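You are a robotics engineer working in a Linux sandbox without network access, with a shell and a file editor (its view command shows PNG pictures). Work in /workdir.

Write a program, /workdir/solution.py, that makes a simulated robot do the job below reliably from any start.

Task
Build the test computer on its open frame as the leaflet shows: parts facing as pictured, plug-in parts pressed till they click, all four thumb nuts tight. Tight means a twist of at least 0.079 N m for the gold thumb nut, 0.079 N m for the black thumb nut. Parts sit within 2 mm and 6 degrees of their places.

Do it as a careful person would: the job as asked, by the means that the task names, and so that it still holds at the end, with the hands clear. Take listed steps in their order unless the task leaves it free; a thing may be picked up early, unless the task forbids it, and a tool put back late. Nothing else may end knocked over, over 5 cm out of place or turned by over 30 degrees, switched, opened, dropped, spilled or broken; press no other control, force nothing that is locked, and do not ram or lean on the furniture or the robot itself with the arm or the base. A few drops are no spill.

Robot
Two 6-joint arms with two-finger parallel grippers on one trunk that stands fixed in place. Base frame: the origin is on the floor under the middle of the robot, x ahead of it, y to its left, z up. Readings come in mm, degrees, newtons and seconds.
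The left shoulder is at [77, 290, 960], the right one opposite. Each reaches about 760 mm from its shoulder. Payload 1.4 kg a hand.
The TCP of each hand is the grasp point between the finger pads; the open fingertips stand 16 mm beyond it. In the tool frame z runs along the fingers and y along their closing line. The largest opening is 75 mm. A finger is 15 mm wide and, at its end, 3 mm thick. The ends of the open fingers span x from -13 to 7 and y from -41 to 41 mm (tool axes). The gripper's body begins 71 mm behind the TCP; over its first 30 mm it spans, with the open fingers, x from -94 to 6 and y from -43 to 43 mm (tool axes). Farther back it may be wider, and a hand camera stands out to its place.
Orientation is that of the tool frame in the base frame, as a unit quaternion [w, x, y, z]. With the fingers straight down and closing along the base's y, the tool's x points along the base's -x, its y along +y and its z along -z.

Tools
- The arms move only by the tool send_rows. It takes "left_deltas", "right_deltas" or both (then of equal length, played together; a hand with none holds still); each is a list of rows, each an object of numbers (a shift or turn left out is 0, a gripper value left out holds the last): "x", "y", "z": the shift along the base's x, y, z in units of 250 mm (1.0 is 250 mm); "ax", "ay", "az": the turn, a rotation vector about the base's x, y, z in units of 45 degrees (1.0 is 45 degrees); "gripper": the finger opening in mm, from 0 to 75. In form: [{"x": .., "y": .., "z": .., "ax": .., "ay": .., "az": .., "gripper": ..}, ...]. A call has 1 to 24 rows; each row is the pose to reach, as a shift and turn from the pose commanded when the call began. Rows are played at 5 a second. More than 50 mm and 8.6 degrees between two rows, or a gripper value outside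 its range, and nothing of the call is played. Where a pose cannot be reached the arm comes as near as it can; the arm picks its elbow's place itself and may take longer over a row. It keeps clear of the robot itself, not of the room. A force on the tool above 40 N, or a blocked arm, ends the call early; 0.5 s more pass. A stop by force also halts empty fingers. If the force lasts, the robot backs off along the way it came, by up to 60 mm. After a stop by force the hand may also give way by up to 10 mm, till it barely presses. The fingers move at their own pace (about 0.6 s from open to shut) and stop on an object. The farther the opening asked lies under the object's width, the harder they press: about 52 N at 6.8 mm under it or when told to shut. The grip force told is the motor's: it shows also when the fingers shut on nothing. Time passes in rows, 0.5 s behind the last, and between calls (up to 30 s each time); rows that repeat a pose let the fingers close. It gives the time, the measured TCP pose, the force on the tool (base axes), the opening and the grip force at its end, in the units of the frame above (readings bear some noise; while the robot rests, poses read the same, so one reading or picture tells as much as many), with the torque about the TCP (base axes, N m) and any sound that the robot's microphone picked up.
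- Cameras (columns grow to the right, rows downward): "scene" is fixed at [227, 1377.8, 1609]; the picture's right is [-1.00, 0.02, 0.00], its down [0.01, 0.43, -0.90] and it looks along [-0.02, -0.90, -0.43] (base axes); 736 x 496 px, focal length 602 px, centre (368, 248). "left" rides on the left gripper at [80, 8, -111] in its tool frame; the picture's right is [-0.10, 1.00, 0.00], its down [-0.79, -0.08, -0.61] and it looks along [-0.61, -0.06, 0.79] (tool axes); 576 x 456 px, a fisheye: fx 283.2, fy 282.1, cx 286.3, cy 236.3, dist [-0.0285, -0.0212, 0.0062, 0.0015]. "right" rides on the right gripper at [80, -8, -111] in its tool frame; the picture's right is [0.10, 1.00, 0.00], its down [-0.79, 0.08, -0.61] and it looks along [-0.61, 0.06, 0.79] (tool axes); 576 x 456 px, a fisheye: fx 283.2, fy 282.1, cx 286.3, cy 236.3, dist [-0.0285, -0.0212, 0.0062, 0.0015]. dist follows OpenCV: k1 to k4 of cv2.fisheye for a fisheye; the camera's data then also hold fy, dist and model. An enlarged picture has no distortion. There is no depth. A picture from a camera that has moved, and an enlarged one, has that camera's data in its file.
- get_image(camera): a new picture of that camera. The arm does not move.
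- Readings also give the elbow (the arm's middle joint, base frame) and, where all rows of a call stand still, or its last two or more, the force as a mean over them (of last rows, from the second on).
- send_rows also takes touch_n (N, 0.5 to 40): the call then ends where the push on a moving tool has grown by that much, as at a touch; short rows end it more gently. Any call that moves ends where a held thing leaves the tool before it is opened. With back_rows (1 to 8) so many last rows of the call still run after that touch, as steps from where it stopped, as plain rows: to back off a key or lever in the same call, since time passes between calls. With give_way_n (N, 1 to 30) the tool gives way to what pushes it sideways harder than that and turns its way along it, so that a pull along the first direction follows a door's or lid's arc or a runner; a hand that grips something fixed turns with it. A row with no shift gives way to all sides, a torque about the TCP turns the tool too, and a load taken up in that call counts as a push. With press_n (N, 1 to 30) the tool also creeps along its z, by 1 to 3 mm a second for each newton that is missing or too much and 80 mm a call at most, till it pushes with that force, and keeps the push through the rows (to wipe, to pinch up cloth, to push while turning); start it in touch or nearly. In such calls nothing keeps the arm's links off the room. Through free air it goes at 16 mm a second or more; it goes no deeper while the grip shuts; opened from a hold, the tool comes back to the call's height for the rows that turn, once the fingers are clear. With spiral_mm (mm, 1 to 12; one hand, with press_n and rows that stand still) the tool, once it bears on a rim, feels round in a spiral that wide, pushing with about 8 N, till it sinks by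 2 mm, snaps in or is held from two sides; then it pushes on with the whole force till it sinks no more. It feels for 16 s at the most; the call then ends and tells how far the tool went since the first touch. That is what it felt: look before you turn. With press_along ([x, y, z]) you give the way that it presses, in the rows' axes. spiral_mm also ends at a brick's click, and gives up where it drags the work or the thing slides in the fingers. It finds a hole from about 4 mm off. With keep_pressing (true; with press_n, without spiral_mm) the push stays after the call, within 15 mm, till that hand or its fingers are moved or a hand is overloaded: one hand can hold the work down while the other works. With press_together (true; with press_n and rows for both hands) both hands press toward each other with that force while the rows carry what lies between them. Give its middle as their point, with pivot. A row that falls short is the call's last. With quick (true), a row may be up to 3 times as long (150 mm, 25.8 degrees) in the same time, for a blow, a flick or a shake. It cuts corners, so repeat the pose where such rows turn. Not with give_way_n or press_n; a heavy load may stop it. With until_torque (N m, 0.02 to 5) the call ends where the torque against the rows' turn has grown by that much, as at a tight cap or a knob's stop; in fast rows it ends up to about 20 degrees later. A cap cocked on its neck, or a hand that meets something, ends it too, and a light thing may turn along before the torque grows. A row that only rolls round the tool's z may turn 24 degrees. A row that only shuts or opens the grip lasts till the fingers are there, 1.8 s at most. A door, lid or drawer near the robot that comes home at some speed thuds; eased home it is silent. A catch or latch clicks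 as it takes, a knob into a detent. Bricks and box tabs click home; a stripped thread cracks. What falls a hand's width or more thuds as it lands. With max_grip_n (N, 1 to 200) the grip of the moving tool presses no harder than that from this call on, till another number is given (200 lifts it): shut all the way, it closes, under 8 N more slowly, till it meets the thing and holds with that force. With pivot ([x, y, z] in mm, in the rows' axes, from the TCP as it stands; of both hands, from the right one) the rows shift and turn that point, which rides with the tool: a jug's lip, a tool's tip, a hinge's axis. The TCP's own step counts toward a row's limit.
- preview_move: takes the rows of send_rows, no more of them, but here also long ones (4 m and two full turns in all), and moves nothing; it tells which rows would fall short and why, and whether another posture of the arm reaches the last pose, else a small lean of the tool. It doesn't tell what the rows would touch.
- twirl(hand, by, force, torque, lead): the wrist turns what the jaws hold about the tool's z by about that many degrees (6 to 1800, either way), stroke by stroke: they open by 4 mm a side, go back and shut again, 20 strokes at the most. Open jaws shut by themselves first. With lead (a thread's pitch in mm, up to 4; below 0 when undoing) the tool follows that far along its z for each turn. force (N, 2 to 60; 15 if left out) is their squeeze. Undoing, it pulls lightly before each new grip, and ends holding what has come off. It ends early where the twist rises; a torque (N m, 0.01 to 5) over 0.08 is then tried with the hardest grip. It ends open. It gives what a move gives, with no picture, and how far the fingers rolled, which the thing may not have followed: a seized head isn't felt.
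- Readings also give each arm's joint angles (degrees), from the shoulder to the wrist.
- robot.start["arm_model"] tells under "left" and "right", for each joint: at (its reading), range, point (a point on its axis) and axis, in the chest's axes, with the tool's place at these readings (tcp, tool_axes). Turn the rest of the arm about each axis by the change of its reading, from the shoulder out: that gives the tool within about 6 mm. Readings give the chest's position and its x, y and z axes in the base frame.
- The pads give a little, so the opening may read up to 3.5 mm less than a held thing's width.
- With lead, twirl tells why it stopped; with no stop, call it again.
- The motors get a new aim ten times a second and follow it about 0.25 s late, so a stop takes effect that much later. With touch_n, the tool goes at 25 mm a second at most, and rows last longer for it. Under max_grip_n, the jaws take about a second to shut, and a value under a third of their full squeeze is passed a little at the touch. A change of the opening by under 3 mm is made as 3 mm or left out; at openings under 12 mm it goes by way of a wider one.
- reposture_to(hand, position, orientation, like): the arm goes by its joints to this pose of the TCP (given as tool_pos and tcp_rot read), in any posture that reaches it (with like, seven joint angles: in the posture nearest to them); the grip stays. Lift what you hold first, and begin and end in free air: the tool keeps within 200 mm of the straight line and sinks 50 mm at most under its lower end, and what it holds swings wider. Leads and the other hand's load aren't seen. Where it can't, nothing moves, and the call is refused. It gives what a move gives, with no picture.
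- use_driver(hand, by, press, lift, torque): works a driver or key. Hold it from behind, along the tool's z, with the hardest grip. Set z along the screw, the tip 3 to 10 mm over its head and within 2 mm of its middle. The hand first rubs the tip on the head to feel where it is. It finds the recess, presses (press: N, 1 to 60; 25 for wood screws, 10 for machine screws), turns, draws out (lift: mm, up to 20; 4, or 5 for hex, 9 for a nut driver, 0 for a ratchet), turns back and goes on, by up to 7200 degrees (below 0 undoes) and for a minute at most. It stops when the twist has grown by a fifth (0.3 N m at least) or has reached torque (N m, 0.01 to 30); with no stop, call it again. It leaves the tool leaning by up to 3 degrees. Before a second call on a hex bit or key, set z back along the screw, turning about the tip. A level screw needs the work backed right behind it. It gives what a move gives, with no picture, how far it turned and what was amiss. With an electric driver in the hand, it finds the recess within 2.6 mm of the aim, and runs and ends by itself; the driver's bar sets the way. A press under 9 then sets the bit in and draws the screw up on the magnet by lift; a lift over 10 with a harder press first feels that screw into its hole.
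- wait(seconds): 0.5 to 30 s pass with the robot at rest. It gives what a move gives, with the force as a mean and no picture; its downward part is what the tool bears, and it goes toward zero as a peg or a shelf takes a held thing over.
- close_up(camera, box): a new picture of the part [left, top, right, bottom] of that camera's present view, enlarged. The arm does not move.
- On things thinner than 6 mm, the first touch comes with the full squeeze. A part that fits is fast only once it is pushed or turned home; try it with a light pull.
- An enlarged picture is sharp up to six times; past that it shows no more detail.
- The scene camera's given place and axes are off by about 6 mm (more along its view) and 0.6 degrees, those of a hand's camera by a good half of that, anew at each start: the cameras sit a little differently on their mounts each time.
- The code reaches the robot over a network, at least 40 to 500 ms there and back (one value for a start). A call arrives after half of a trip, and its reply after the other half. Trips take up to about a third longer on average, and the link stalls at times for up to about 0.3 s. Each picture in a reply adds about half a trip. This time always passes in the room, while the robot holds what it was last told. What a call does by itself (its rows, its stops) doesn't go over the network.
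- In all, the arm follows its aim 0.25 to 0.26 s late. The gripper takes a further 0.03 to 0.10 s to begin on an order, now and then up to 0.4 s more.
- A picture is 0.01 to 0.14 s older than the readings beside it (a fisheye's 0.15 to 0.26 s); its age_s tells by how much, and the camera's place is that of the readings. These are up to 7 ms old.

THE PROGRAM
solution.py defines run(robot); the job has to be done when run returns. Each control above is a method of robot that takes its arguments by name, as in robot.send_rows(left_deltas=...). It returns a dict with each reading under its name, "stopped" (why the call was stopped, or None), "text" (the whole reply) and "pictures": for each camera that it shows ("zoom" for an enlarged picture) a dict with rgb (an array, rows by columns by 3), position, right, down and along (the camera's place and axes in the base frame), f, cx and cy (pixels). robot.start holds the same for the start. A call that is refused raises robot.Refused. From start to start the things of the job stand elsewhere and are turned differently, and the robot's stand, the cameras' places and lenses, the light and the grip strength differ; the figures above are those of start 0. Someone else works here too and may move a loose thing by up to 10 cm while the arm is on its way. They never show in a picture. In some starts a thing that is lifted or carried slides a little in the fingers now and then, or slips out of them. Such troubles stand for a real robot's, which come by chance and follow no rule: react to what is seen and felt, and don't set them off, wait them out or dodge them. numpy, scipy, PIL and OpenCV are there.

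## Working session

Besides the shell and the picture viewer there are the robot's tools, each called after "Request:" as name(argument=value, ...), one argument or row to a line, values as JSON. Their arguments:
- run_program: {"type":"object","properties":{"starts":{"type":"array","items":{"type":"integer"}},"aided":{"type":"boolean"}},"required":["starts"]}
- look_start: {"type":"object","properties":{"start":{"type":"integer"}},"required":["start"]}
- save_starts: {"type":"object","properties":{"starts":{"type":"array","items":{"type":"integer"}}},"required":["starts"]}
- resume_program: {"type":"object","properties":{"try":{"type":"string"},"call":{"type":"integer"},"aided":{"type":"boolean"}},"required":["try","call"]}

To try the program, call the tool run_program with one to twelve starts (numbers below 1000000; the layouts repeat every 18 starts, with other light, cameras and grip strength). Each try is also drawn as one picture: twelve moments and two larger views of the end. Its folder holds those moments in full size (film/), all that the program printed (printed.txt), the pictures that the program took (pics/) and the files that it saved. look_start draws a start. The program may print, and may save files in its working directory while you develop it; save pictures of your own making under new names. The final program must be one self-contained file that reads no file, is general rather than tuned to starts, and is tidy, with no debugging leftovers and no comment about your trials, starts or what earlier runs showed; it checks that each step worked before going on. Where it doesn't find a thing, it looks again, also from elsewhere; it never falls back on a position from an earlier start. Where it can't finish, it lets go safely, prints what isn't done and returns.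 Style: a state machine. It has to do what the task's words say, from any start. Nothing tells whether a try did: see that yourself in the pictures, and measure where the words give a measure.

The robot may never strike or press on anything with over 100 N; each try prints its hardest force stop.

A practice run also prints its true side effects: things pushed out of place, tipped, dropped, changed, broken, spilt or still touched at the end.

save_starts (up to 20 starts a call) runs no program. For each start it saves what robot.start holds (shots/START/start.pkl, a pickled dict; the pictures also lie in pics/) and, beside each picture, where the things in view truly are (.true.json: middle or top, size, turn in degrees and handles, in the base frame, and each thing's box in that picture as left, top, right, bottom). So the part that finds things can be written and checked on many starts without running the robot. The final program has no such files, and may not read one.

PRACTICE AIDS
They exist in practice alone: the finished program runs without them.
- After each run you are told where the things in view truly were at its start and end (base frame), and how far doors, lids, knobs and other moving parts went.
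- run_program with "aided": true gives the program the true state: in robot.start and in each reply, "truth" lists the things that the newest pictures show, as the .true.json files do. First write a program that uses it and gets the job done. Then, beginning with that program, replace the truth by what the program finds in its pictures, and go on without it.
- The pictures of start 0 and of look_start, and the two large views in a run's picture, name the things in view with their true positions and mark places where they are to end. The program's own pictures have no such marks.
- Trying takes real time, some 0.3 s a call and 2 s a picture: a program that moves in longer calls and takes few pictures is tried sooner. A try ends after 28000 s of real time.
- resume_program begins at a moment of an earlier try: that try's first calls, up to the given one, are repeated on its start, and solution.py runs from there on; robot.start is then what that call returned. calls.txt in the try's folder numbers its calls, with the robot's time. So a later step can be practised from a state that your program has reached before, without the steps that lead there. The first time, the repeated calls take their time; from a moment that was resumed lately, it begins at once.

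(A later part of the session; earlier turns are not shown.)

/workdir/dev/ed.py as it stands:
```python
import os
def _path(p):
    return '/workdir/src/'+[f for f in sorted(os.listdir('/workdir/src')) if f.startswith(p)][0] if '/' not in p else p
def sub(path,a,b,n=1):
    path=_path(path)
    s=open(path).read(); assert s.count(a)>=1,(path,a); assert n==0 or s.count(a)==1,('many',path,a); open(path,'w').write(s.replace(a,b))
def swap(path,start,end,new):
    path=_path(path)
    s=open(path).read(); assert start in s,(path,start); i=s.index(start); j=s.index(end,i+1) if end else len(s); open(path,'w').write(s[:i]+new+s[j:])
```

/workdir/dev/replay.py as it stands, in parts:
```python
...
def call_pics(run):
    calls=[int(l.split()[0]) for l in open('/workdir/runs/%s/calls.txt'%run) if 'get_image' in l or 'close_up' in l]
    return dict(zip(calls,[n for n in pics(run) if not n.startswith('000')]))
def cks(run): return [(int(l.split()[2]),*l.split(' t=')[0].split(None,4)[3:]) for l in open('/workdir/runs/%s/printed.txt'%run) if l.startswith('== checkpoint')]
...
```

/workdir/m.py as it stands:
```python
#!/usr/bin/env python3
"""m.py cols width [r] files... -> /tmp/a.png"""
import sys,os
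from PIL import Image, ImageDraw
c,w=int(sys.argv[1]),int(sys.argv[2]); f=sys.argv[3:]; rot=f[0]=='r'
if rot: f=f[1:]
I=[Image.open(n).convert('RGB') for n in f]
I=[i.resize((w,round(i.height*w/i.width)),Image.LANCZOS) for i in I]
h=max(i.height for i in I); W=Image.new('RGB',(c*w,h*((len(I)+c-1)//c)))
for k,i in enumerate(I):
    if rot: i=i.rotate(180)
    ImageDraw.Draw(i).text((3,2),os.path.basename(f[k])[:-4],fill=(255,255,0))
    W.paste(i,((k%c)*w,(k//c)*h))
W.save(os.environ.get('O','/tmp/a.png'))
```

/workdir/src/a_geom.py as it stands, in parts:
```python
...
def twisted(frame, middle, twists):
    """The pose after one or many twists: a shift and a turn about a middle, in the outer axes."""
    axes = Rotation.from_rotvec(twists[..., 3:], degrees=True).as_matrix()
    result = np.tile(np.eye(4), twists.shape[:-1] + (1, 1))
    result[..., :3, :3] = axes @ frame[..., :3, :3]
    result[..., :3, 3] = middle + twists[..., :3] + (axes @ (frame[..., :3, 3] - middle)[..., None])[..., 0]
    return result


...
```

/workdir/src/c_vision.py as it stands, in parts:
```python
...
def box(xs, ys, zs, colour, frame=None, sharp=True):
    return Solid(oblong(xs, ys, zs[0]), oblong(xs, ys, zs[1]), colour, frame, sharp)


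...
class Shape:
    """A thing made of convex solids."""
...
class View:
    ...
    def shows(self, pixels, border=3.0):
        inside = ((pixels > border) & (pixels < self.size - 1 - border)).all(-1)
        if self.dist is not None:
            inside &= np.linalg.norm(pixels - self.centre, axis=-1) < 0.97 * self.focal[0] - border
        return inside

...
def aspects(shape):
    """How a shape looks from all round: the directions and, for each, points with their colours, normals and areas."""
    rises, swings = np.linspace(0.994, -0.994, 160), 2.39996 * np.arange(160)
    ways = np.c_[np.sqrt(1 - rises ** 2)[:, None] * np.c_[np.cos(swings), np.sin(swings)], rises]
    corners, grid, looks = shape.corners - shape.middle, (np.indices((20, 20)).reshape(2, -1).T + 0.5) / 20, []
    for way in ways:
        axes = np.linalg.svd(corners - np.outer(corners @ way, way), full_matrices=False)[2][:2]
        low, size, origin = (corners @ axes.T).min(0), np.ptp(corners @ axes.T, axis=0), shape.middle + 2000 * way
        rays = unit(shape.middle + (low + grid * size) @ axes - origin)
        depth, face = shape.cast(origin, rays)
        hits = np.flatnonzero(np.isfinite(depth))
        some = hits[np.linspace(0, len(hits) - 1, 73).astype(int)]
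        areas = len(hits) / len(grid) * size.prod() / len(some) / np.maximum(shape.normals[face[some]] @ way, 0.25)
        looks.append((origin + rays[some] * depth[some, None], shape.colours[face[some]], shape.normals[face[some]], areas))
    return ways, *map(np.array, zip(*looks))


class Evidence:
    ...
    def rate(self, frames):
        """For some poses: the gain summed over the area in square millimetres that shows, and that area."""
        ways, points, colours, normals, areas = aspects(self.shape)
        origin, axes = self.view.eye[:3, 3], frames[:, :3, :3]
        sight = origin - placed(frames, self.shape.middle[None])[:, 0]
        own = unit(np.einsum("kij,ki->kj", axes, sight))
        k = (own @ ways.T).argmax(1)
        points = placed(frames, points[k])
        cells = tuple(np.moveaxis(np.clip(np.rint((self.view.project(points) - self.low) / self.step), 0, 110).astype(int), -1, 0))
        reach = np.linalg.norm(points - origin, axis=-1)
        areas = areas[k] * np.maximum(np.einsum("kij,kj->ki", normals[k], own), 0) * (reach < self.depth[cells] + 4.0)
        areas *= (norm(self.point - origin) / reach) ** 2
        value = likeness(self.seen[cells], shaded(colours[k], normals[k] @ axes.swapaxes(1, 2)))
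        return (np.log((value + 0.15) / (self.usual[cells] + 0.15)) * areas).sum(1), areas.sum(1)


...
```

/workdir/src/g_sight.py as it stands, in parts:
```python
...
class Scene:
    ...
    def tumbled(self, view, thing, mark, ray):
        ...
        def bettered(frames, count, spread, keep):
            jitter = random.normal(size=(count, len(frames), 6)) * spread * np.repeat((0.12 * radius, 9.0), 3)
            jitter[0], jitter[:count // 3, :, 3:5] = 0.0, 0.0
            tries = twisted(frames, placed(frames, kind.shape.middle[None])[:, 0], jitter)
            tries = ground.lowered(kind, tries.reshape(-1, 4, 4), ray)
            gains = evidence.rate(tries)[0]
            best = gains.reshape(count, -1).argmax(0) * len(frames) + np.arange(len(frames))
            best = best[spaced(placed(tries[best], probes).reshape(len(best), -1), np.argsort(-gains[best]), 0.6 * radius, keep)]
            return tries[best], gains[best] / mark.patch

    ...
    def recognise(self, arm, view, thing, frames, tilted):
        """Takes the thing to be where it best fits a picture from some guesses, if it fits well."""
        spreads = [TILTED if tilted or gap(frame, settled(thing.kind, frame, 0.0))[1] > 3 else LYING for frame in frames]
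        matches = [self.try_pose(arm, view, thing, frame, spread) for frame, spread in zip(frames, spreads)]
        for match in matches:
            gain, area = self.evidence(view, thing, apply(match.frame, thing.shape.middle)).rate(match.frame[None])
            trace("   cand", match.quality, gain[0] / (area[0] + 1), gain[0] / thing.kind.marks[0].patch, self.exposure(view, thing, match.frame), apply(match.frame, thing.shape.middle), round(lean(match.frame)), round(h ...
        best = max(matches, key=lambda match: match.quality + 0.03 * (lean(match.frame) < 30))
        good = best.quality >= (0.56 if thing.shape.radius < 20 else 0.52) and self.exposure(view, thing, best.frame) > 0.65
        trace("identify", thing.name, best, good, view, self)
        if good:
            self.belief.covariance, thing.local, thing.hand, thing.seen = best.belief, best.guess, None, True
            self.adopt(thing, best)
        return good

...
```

```bash
cd /workdir; cat > /tmp/e2.py <<'EOF'
exec(open('/workdir/dev/ed.py').read())
sub('/workdir/src/a_geom.py','''    axes = Rotation.from_rotvec(twists[..., 3:], degrees=True).as_matrix()
''','''    axes = Rotation.from_rotvec(twists[..., 3:].reshape(-1, 3), degrees=True).as_matrix().reshape(*twists.shape[:-1], 3, 3)
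''')
EOF
python3 /tmp/e2.py; export OMP_NUM_THREADS=1; (python3 dev/t_find.py 0 1 2 3 4 > /tmp/f0.txt 2>&1 &  python3 dev/t_find.py 5 6 7 8 9 > /tmp/f1.txt 2>&1; wait); cat /tmp/f0.txt /tmp/f1.txt | cut -c1-150
```

```text
===== 050_start25 587 596 power module ['power module'] 8 pics
 clue [175. 148.  50.] [250. 110.] [484. 130. 750.]
guess power module 2.09 [468.51 119.4  769.08]
guess power module 2.52 [462.56 117.66 768.8 ]
   cand 0.76 1.43 2.05 1.0 [463.74 117.58 766.05] 167 19
   cand 0.58 1.23 1.76 1.0 [464.17 118.72 776.06] 160 21
001 iden power module  ok  q0.76 s0.79 c0.73 n400 su1.0 tw[ 1.2 -0.1 -2.8 -3.5 -4.2 -1.9] @[464.5 113.8 784.7]
 -> (array([464., 118., 766.]), 167) 1.7s
===== 050_start28 234 237 mainboard ['mainboard'] 1 pics
 clue [50. 88. 62.] [276.  97.] [462. 268. 750.]
guess mainboard 1.35 [476.92 260.55 789.85]
   cand 0.74 0.73 1.18 1.0 [474.1  258.34 782.12] 11 1
   cand 0.74 0.72 1.16 1.0 [474.   258.29 781.65] 11 1
   cand 0.55 0.36 0.7 1.0 [463.34 262.9  762.14] 167 89
   cand 0.51 0.25 0.45 0.93 [459.7  266.96 776.83] 161 1
011 iden mainboard     ok  q0.74 s0.71 c0.77 n580 su3.0 tw[ 1.7  1.2 -5.1 16.2 13.5 -3. ] @[473.9 260.9 768.6]
 -> (array([474., 258., 782.]), 11) 3.0s
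===== 050_start28 273 277 gold nut ['gold nut'] 2 pics
 clue [150. 125.  55.] [328. 123.] [353. 419. 750.]
guess gold nut 1.29 [353.22 411.8  753.71]
guess gold nut 1.54 [353.45 413.62 751.5 ]
   cand 0.59 1.66 1.5 1.0 [353.27 412.84 753.9 ] 1 99
   cand 0.45 1.17 1.25 0.98 [354.25 414.38 747.47] 111 37
   cand 0.35 1.14 1.2 1.0 [352.63 414.01 747.58] 88 4
   cand 0.38 1.16 1.24 1.0 [353.63 412.06 751.69] 84 -24
021 iden gold nut      ok  q0.59 s0.56 c0.64 n198 su0.5 tw[-0.2 -0.8  2.4 -0.2  0.1  0.5] @[353.1 412.9 746.5]
 -> (array([354., 414., 752.]), 1) 1.6s
===== 050_start28 409 417 processor ['processor', 'gold nut'] 5 pics
 clue [166. 170. 168.] [528. 180.] [527.   5. 750.]
guess processor 0.01 [513.8   19.5  759.84]
 clue [165.  60.  54.] [493. 181.] [537. -90. 750.]
guess processor 1.0 [ 533.95 -108.73  768.03]
guess processor 0.27 [ 502.48 -131.25  765.27]
   cand 0.15 0.0 0.0 0.05 [ 502.86 -131.85  765.17] 48 -166
   cand 0.0 0.0 0.0 0.0 [ 503.82 -132.62  768.38] 107 180
   cand 0.0 -0.9 -0.02 0.0 [ 508.62 -128.8   769.4 ] 103 -155
   cand 0.0 0.0 0.0 0.0 [ 509.25 -132.41  766.88] 100 61
031 iden processor     BAD q0.15 s0.06 c0.35 n40 su0.5 tw[ 0.4 -0.6 -0.1 -2.7 -2.2 -0.2] @[ 504.4 -132.8  763.6]
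 -> None 1.9s
===== 050_start28 478 484 processor ['processor', 'gold nut'] 4 pics
 clue [165.  60.  54.] [271.  59.] [374. 321. 750.]
guess processor 2.15 [404.8  329.83 771.  ]
guess processor 17.68 [406.35 331.22 771.46]
   cand 0.29 0.38 0.43 1.0 [406.3  331.22 772.14] 116 -58
   cand 0.28 0.26 0.29 0.95 [404.66 329.31 772.93] 111 -9
041 iden processor     BAD q0.29 s0.20 c0.42 n479 su1.0 tw[-0.1 -0.   0.7  1.9 -7.  -2.7] @[407.4 333.1 773.2]
 clue [50. 88. 62.] [317.  75.] [422. 332. 750.]
guess processor 0.86 [417.95 332.62 755.43]
guess processor 1.2 [417.11 333.81 750.33]
   cand 0.57 0.54 1.07 0.98 [417.82 333.88 751.18] 170 -3
   cand 0.55 0.58 1.19 1.0 [418.49 333.53 748.38] 172 87
   cand 0.54 0.63 1.25 0.98 [418.08 333.32 748.11] 164 -94
   cand 0.56 0.54 1.08 0.98 [418.02 333.64 750.29] 169 -91
042 iden processor     ok  q0.57 s0.56 c0.59 n336 su1.1 tw[ 0.7  0.1  0.8 -4.2 -6.8  0.9] @[417.6 333.5 753.5]
 -> (array([418., 334., 751.]), 170) 2.8s
===== 050_start28 553 558 contact frame ['contact frame', 'gold nut'] 2 pics
 -> None 0.1s
===== 050_start28 575 579 contact frame ['contact frame', 'gold nut'] 2 pics
 -> None 0.1s
===== 050_start28 639 642 heat sink ['heat sink', 'gold nut'] 1 pics
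 -> None 0.0s
===== 050_start28 692 700 heat sink ['heat sink', 'gold nut'] 6 pics
 clue [34. 57. 96.] [261. 122.] [422. 318. 750.]
guess heat sink 2.43 [417.23 321.57 759.34]
guess heat sink 2.05 [419.94 322.95 760.72]
   cand 0.26 0.97 1.23 1.0 [417.55 322.23 759.71] 56 -57
   cand 0.24 1.41 1.26 1.0 [417.69 320.78 760.47] 105 179
   cand 0.31 1.21 1.43 1.0 [417.77 321.94 756.64] 91 -98
   cand 0.3 1.09 1.4 1.0 [419.1  323.39 761.32] 75 101
081 iden heat sink     BAD q0.31 s0.24 c0.40 n356 su2.1 tw[ -0.2   2.    1.6 -10.8  -0.5 -12.8] @[426.6 320.7 756.7]
 clue [34. 57. 96.] [185.  93.] [336. 293. 750.]
guess heat sink -0.3 [334.26 300.24 757.89]
 clue [34. 57. 96.] [287. 233.] [557. 216. 750.]
guess heat sink -0.26 [552.67 221.35 758.41]
 -> None 2.5s
===== 050_start28 856 861 black nut ['gold nut', 'black nut'] 3 pics
 clue [34. 35. 35.] [240. 177.] [480. 416. 750.]
guess black nut 0.54 [478.58 410.68 753.44]
guess black nut 1.12 [478.88 411.84 753.11]
   cand 0.71 0.81 0.88 0.98 [481.42 413.94 748.54] 36 -105
   cand 0.68 0.79 0.84 1.0 [482.1  414.63 747.07] 96 165
   cand 0.72 0.88 0.93 1.0 [481.89 413.45 747.33] 87 -60
   cand 0.69 0.95 1.03 0.88 [482.   413.5  747.19] 136 -118
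091 iden black nut     ok  q0.72 s0.75 c0.69 n154 su1.9 tw[ 3.1  2.1 -4.4  5.4  0.1 14.6] @[483.  420.8 747. ]
 -> (array([481., 412., 750.]), 87) 1.4s
```

```bash
cd /workdir; ./m.py 4 380 /tmp/m001.jpg /tmp/m011.jpg /tmp/m021.jpg /tmp/m031.jpg /tmp/m041.jpg /tmp/m042.jpg /tmp/m081.jpg /tmp/m091.jpg; grep -n "checkpoint" runs/050_start28/printed.txt | sed -n 1,200p | awk '{print $3,$4,$5,$6}' | tr '\n' ';' | cut -c1-3500
```

```text
80 search None t=130;85 arrange None t=138;85 pick heat sink;95 arrange heat sink;95 deliver heat sink;95 put_down heat sink;103 arrange heat sink;103 pick gold nut;111 arrange gold nut;111 deliver gold nut;111 put_down gold nut;119 arrange gold nut;119 pick black nut;128 arrange black nut;128 deliver black nut;128 put_down black nut;135 arrange black nut;135 pick black nut;146 arrange black nut;146 deliver black nut;146 put_down black nut;154 arrange black nut;154 pick gold nut;166 arrange gold nut;166 deliver gold nut;166 put_down gold nut;174 arrange gold nut;174 pick button t=389;183 arrange button t=409;183 deliver button t=409;183 put_down button t=409;190 arrange button t=427;190 draw button t=427;204 arrange button t=458;204 draw button t=458;220 arrange button t=495;220 pick mainboard t=495;229 deliver mainboard t=518;231 recover mainboard t=521;234 search mainboard t=527;237 pick mainboard t=532;245 deliver mainboard t=551;257 check mainboard t=576;259 pick gold nut;268 deliver gold nut;270 recover gold nut;273 search gold nut;277 pick gold nut;289 deliver gold nut;291 recover gold nut;294 search gold nut;298 search gold nut;304 search gold nut;307 search gold nut;310 search gold nut;313 search gold nut;317 search gold nut;320 search gold nut;323 search gold nut;326 search gold nut;332 search gold nut;335 search gold nut;338 search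 gold nut;341 search gold nut;345 pick gold nut;357 put_down gold nut;364 pick gold nut;374 deliver gold nut;381 recover gold nut;384 search gold nut;388 search gold nut;391 search gold nut;393 pick processor t=897;404 deliver processor t=924;406 recover processor t=927;409 search processor t=933;417 search processor t=942;423 search processor t=959;428 search processor t=969;432 search processor t=981;436 search processor t=992;439 search processor t=1004;445 search processor t=1012;453 search processor t=1024;458 search processor t=1042;465 pick processor t=1053;474 deliver processor t=1084;476 recover processor t=1088;478 search processor t=1092;484 pick processor t=1097;492 hand_over processor t=1119;506 hand_over processor t=1153;521 deliver processor t=1189;528 recover processor t=1207;531 search processor t=1212;535 search processor t=1216;538 search processor t=1223;540 pick contact frame;548 deliver contact frame;550 recover contact frame;553 search contact frame;558 search contact frame;563 pick contact frame;571 deliver contact frame;573 recover contact frame;575 search contact frame;579 search contact frame;583 search contact frame;586 search contact frame;590 pick contact frame;598 deliver contact frame;606 recover contact frame;608 search contact frame;612 search contact frame;615 search contact frame;618 pick heat sink;635 deliver heat sink;637 recover heat sink;639 search heat sink;642 search heat sink;645 search heat sink;650 search heat sink;655 search heat sink;658 search heat sink;663 search heat sink;666 search heat sink;669 search heat sink;672 search heat sink;677 pick heat sink;688 deliver heat sink;690 recover heat sink;692 search heat sink;700 search heat sink;704 search heat sink;708 search heat sink;712 search heat sink;715 search heat sink;719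 search heat sink;723 search heat sink;728 pick heat sink;738 put_down heat sink;746 pick heat sink;748 recover heat sink;755 pick heat sink;757 recover heat sink;764 pick heat sink;767 recover heat sink;774 pick heat sink;776 recover heat sink;783 pick heat sink;785 recover heat sink;792 search heat sink;797 search heat sink;800 sea
```

View /tmp/a.png

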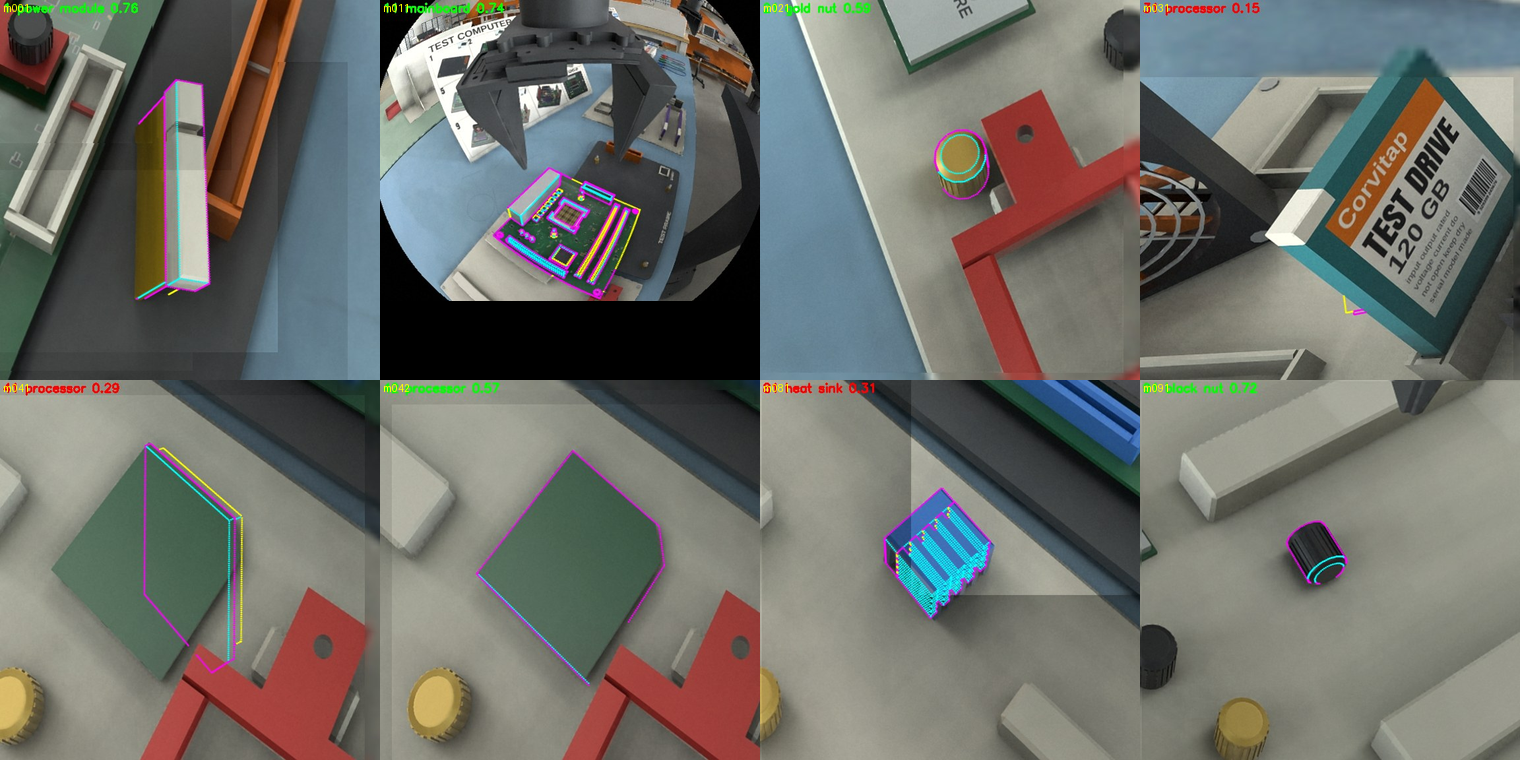

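```bash
cd /workdir; awk '/checkpoint 723 /,/checkpoint 800 /' runs/050_start28/printed.txt | cut -c1-170 | head -70; grep -n "def heat_sink_model" -A10 src/d_models.py; python3 - <<'EOF'
exec(open('/workdir/dev/replay.py').read())
cp=call_pics('050_start28'); print([(c,n) for c,n in cp.items() if 692<c<=790])
EOF
```

```text
== checkpoint 723 search heat sink t=1666 real=1521
169 meas black nut     ok  q0.55 s0.74 c0.40 n314 su0.5 tw[ 0.6 -0.8 -0.3  0.1  0.1 -0.3] @[ 379.5 -309.6  739.9]
170 iden heat sink     ok  q0.58 s0.57 c0.59 n257 su0.7 tw[ 0.  -1.1 -0.5  0.   0.1 -0.1] @[419.5 324.4 761.4]
choose heat sink pick left 37.76 29.4 [-0.06 -0.5  -0.87] [419.46 323.91 761.91]
== checkpoint 728 pick heat sink t=1678 real=1537
171 meas heat sink     ok  q0.47 s0.57 c0.39 n83 su1.7 tw[-1.9 -5.5 -2.  -0.2  0.1 -0.3] @[417.6 318.4 759.9]
172 meas heat sink     ok  q0.44 s0.59 c0.33 n90 su0.6 tw[-0.2  0.3 -0.2 -0.   0.   0.1] @[417.8 319.3 761.7]
close_on miss [1.14 1.04 0.23]
gripped 19.0 20.0
choose heat sink put_down left 34.85 33.4 [ 0.61 -0.61 -0.5 ] [315.05  14.95 750.05]
== checkpoint 738 put_down heat sink t=1705 real=1561
173 meas heat sink     ok  q0.61 s0.56 c0.67 n64 su0.3 tw[ 0.2 -0.2 -0.1 -0.  -0.3 -0. ] @[315.6  13.6 772.1]
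choose heat sink pick right 18.87 33.4 [-0.18  0.18 -0.97] [315.57  11.56 750.05]
== checkpoint 746 pick heat sink t=1728 real=1593
   #747 send_rows [] None ["left hand out of reach, approached as far as the arm can: row 3 (row 3: the arm would meet the robot's body; short by 11.0 mm and 0.0 degrees)
Trouble in 'pick': the left arm was stopped: out of reach
== checkpoint 748 recover heat sink t=1732 real=1596
   #750 send_rows [] None ["left hand out of reach, approached as far as the arm can: row 3 (row 3: the arm would meet the robot's body; short by 6.0 mm and 1.0 degrees)"
   #752 send_rows [] None ["left hand out of reach, approached as far as the arm can: row 2 (row 2: the arm would meet the robot's body; short by 5.0 mm and 1.0 degrees)"
   #754 send_rows [] None ["left hand out of reach, approached as far as the arm can: row 2 (row 2: the arm would meet the robot's body; short by 3.0 mm and 0.0 degrees)"
choose heat sink pick right 19.58 33.4 [-0.35  0.36 -0.87] [315.57  11.56 750.05]
== checkpoint 755 pick heat sink t=1740 real=1604
   #756 send_rows [] None ["left hand out of reach, approached as far as the arm can: row 1 (row 1: the arm would meet the robot's body; short by 4.0 mm and 0.0 degrees)"
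Trouble in 'pick': the left arm was stopped: out of reach
== checkpoint 757 recover heat sink t=1744 real=1607
   #759 send_rows [] None ["left hand out of reach, approached as far as the arm can: row 2 (row 2: the arm would meet the robot's body; short by 6.0 mm and 1.0 degrees)"
   #761 send_rows [] None ["left hand out of reach, approached as far as the arm can: row 2 (row 2: the arm would meet the robot's body; short by 6.0 mm and 1.0 degrees)"
   #763 send_rows [] None ["left hand out of reach, approached as far as the arm can: row 2 (row 2: the arm would meet the robot's body; short by 4.0 mm and 0.0 degrees)"
choose heat sink pick left 21.04 33.4 [ 0. -0. -1.] [315.57  11.56 750.05]
== checkpoint 764 pick heat sink t=1752 real=1614
   #766 send_rows [] None ["left hand out of reach, approached as far as the arm can: row 1 (row 1: the arm would meet the robot's body; short by 4.0 mm and 0.0 degrees)"
Trouble in 'pick': the left arm was stopped: out of reach
== checkpoint 767 recover heat sink t=1756 real=1618
   #769 send_rows [] None ["left hand out of reach, approached as far as the arm can: row 2 (row 2: the arm would meet the robot's body; short by 4.0 mm and 0.0 degrees)"
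   #771 send_rows [] None ["left hand out of reach, approached as far as the arm can: row 2 (row 2: the arm would meet the robot's body; short by 5.0 mm and 1.0 degrees)"
   #773 send_rows [] None ["left hand out of reach, approached as far as the arm can: row 2 (row 2: the arm would meet the robot's body; short by 4.0 mm and 0.0 degrees)"
choose heat sink pick right 21.87 33.4 [-0.18  0.18 -0.97] [315.57  11.56 750.05]
== checkpoint 774 pick heat sink t=1764 real=1625
   #775 send_rows [] None ["left hand out of reach, approached as far as the arm can: row 1 (row 1: the arm would meet the robot's body; short by 3.0 mm and 0.0 degrees)"
Trouble in 'pick': the left arm was stopped: out of reach
== checkpoint 776 recover heat sink t=1767 real=1628
   #778 send_rows [] stopped in row 7 (left hand): the force on the tool passed its limit at 52 N (the readings are from after the stop) (hand on the robot's body); the c
   #780 send_rows [] None ["left hand out of reach, approached as far as the arm can: row 2 (row 2: the arm would meet the robot's body; short by 4.0 mm and 0.0 degrees)"
   #782 send_rows [] None ["left hand out of reach, approached as far as the arm can: row 2 (row 2: the arm would meet the robot's body; short by 4.0 mm and 0.0 degrees)"
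choose heat sink pick right 22.58 33.4 [-0.35  0.36 -0.87] [315.57  11.56 750.05]
== checkpoint 783 pick heat sink t=1776 real=1637
   #784 send_rows [] stopped in row 4 (left hand): the force on the tool passed its limit at 47 N (the readings are from after the stop) (hand on the robot's body); the c
Trouble in 'pick': the left arm was stopped: stopped in row 4 (left hand): the force on the tool passed its limit at 47 N (the readings are from after the stop) (hand on 
== checkpoint 785 recover heat sink t=1780 real=1640
   #787 send_rows [] stopped in row 6 (left hand): the force on the tool passed its limit at 51 N (the readings are from after the stop) (hand on the robot's body); the c
   #789 send_rows [] None ["left hand out of reach, approached as far as the arm can: row 2 (row 2: the arm would meet the robot's body; short by 4.0 mm and 0.0 degrees)"
   #791 send_rows [] None ["left hand out of reach, approached as far as the arm can: row 2 (row 2: the arm would meet the robot's body; short by 3.0 mm and 0.0 degrees)"
!!!! GIVING UP heat sink
== checkpoint 792 search heat sink t=1788 real=1647
== checkpoint 797 search heat sink t=1797 real=1657
== checkpoint 800 search heat sink t=1803 real=1664
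112:def heat_sink_model():
113-    pins = [box(span(4.5 * i, 2.1), span(4.5 * j, 2.1), (4.8, 17.9), (42, 70, 115))
114-            for i in range(-2, 3) for j in range(-2, 3)]
115-    return Shape([box((-10, 10), (-10, 10), (0, 4.8), (26, 44, 76)), *pins])
116-
117-
118-def button_model():
119-    foot, body = (-7.2, 7.2), (-8, 8)
120-    return Shape([Solid(oblong(foot, foot, 0), oblong(body, body, 0.8), BLACK), box(body, body, (0.8, 17.1), BLACK),
121-                  rod(0, 0, 12.5, (17.1, 21.1), (46, 108, 60))])
122-
[(695, '758_left'), (696, '759_zoom'), (697, '760_zoom'), (698, '761_zoom'), (699, '762_zoom'), (700, '763_zoom'), (703, '766_right'), (704, '767_zoom'), (707, '770_left'), (708, '771_zoom'), (711, '775_right'), (712, '776_zoom'), (715, '779_left'), (718, '782_right'), (719, '783_zoom'), (722, '786_left'), (723, '787_zoom'), (726, '790_right'), (727, '791_zoom'), (728, '792_zoom'), (732, '796_zoom'), (736, '800_zoom'), (741, '805_zoom')]
```

```bash
cd /workdir; P=runs/050_start28/pics; ./m.py 4 380 r $P/759_zoom.png $P/760_zoom.png $P/761_zoom.png $P/791_zoom.png $P/796_zoom.png runs/050_start28/m170.jpg runs/050_start28/m171.jpg runs/050_start28/m173.jpg
```

```text
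(no output)
```

View /tmp/a.png

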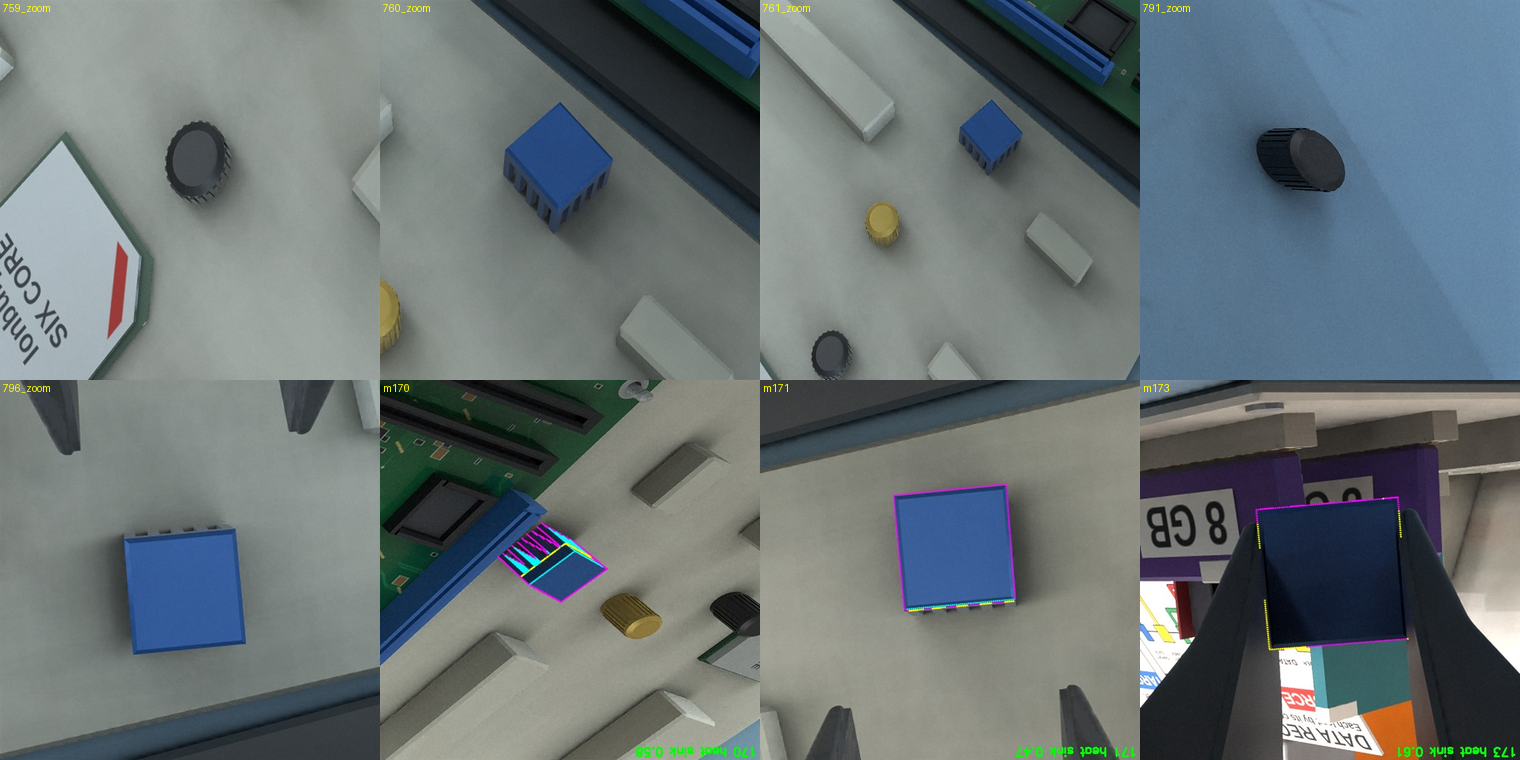

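```bash
cd /workdir; cat > /tmp/e2.py <<'EOF'
exec(open('/workdir/dev/ed.py').read())
G='/workdir/src/g_sight.py'
sub('/workdir/src/d_models.py','''    return Shape([box((-10, 10), (-10, 10), (0, 4.8), (26, 44, 76)), *pins])
''','''    shadow = box((-9.6, 9.6), (-9.6, 9.6), (4.6, 4.85), (26, 44, 76), sharp=False)
    return Shape([box((-10, 10), (-10, 10), (0, 4.8), (42, 70, 118)), shadow, *pins])
''')
C='/workdir/src/c_vision.py'
sub(C,'''        """For some poses: the gain summed over the area in square millimetres that shows, and that area."""
''','''        """For some poses: the gain summed over what shows, and how much shows. Areas are shares of the shape's usual one."""
''')
sub(C,'''    return ways, *map(np.array, zip(*looks))
''','''    points, colours, normals, areas = map(np.array, zip(*looks))
    return ways, points, colours, normals, areas / (areas * np.einsum("kij,kj->ki", normals, ways)).sum(1).mean()
''')
sub(G,"gains[best] / mark.patch","gains[best]")
sub(G,"gain[0] / (area[0] + 1), gain[0] / thing.kind.marks[0].patch,","gain[0] / (area[0] + .01), area[0],")
EOF
python3 /tmp/e2.py; python3 - <<'EOF'
exec(open('/workdir/dev/replay.py').read())
for run,rs in (('050_start28',[(409,465),(553,563),(575,590),(639,677),(979,1010),(1077,1083),(1164,1168),(1246,1253),(1306,1325),(1493,1504)]),('049_start23',[(328,345),(816,830)]),('045_start22',[(579,590)])):
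    cp=call_pics(run)
    for a,b in rs: print(run,[c[0] for c in cks(run) if a<=c[0]<=b],[(c,n) for c,n in cp.items() if a<c<=b and 'zoom' not in n])
EOF
```

```text
050_start28 [409, 417, 423, 428, 432, 436, 439, 445, 453, 458, 465] [(413, '466_right'), (421, '474_left'), (426, '480_right'), (431, '485_left'), (435, '489_right'), (439, '493_left'), (442, '496_right'), (448, '503_left'), (456, '511_right'), (461, '516_left')]
050_start28 [553, 558, 563] [(557, '616_right'), (562, '621_left')]
050_start28 [575, 579, 583, 586, 590] [(578, '637_right'), (583, '643_left'), (586, '646_right'), (589, '649_left')]
050_start28 [639, 642, 645, 650, 655, 658, 663, 666, 669, 672, 677] [(642, '704_left'), (645, '707_right'), (648, '710_left'), (653, '715_right'), (658, '720_left'), (661, '723_right'), (666, '728_left'), (669, '731_right'), (672, '734_left'), (674, '737_left')]
050_start28 [979, 982, 987, 990, 1001, 1005, 1008] [(982, '1052_right'), (986, '1056_left'), (990, '1060_right'), (993, '1063_left')]
050_start28 [1077, 1083] [(1081, '1153_right')]
050_start28 [1164, 1168] [(1167, '1240_left')]
050_start28 [1246, 1253] [(1249, '1324_right')]
050_start28 [1306, 1309, 1314, 1319, 1319] [(1309, '1385_left'), (1313, '1389_right'), (1317, '1393_left')]
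050_start28 [1493, 1504] [(1496, '1574_left')]
049_start23 [328, 334, 340] [(332, '382_left'), (336, '386_left'), (342, '392_left')]
049_start23 [816, 824, 824] [(819, '885_right')]
045_start22 [579, 583, 589] [(582, '642_right'), (585, '645_right')]
```

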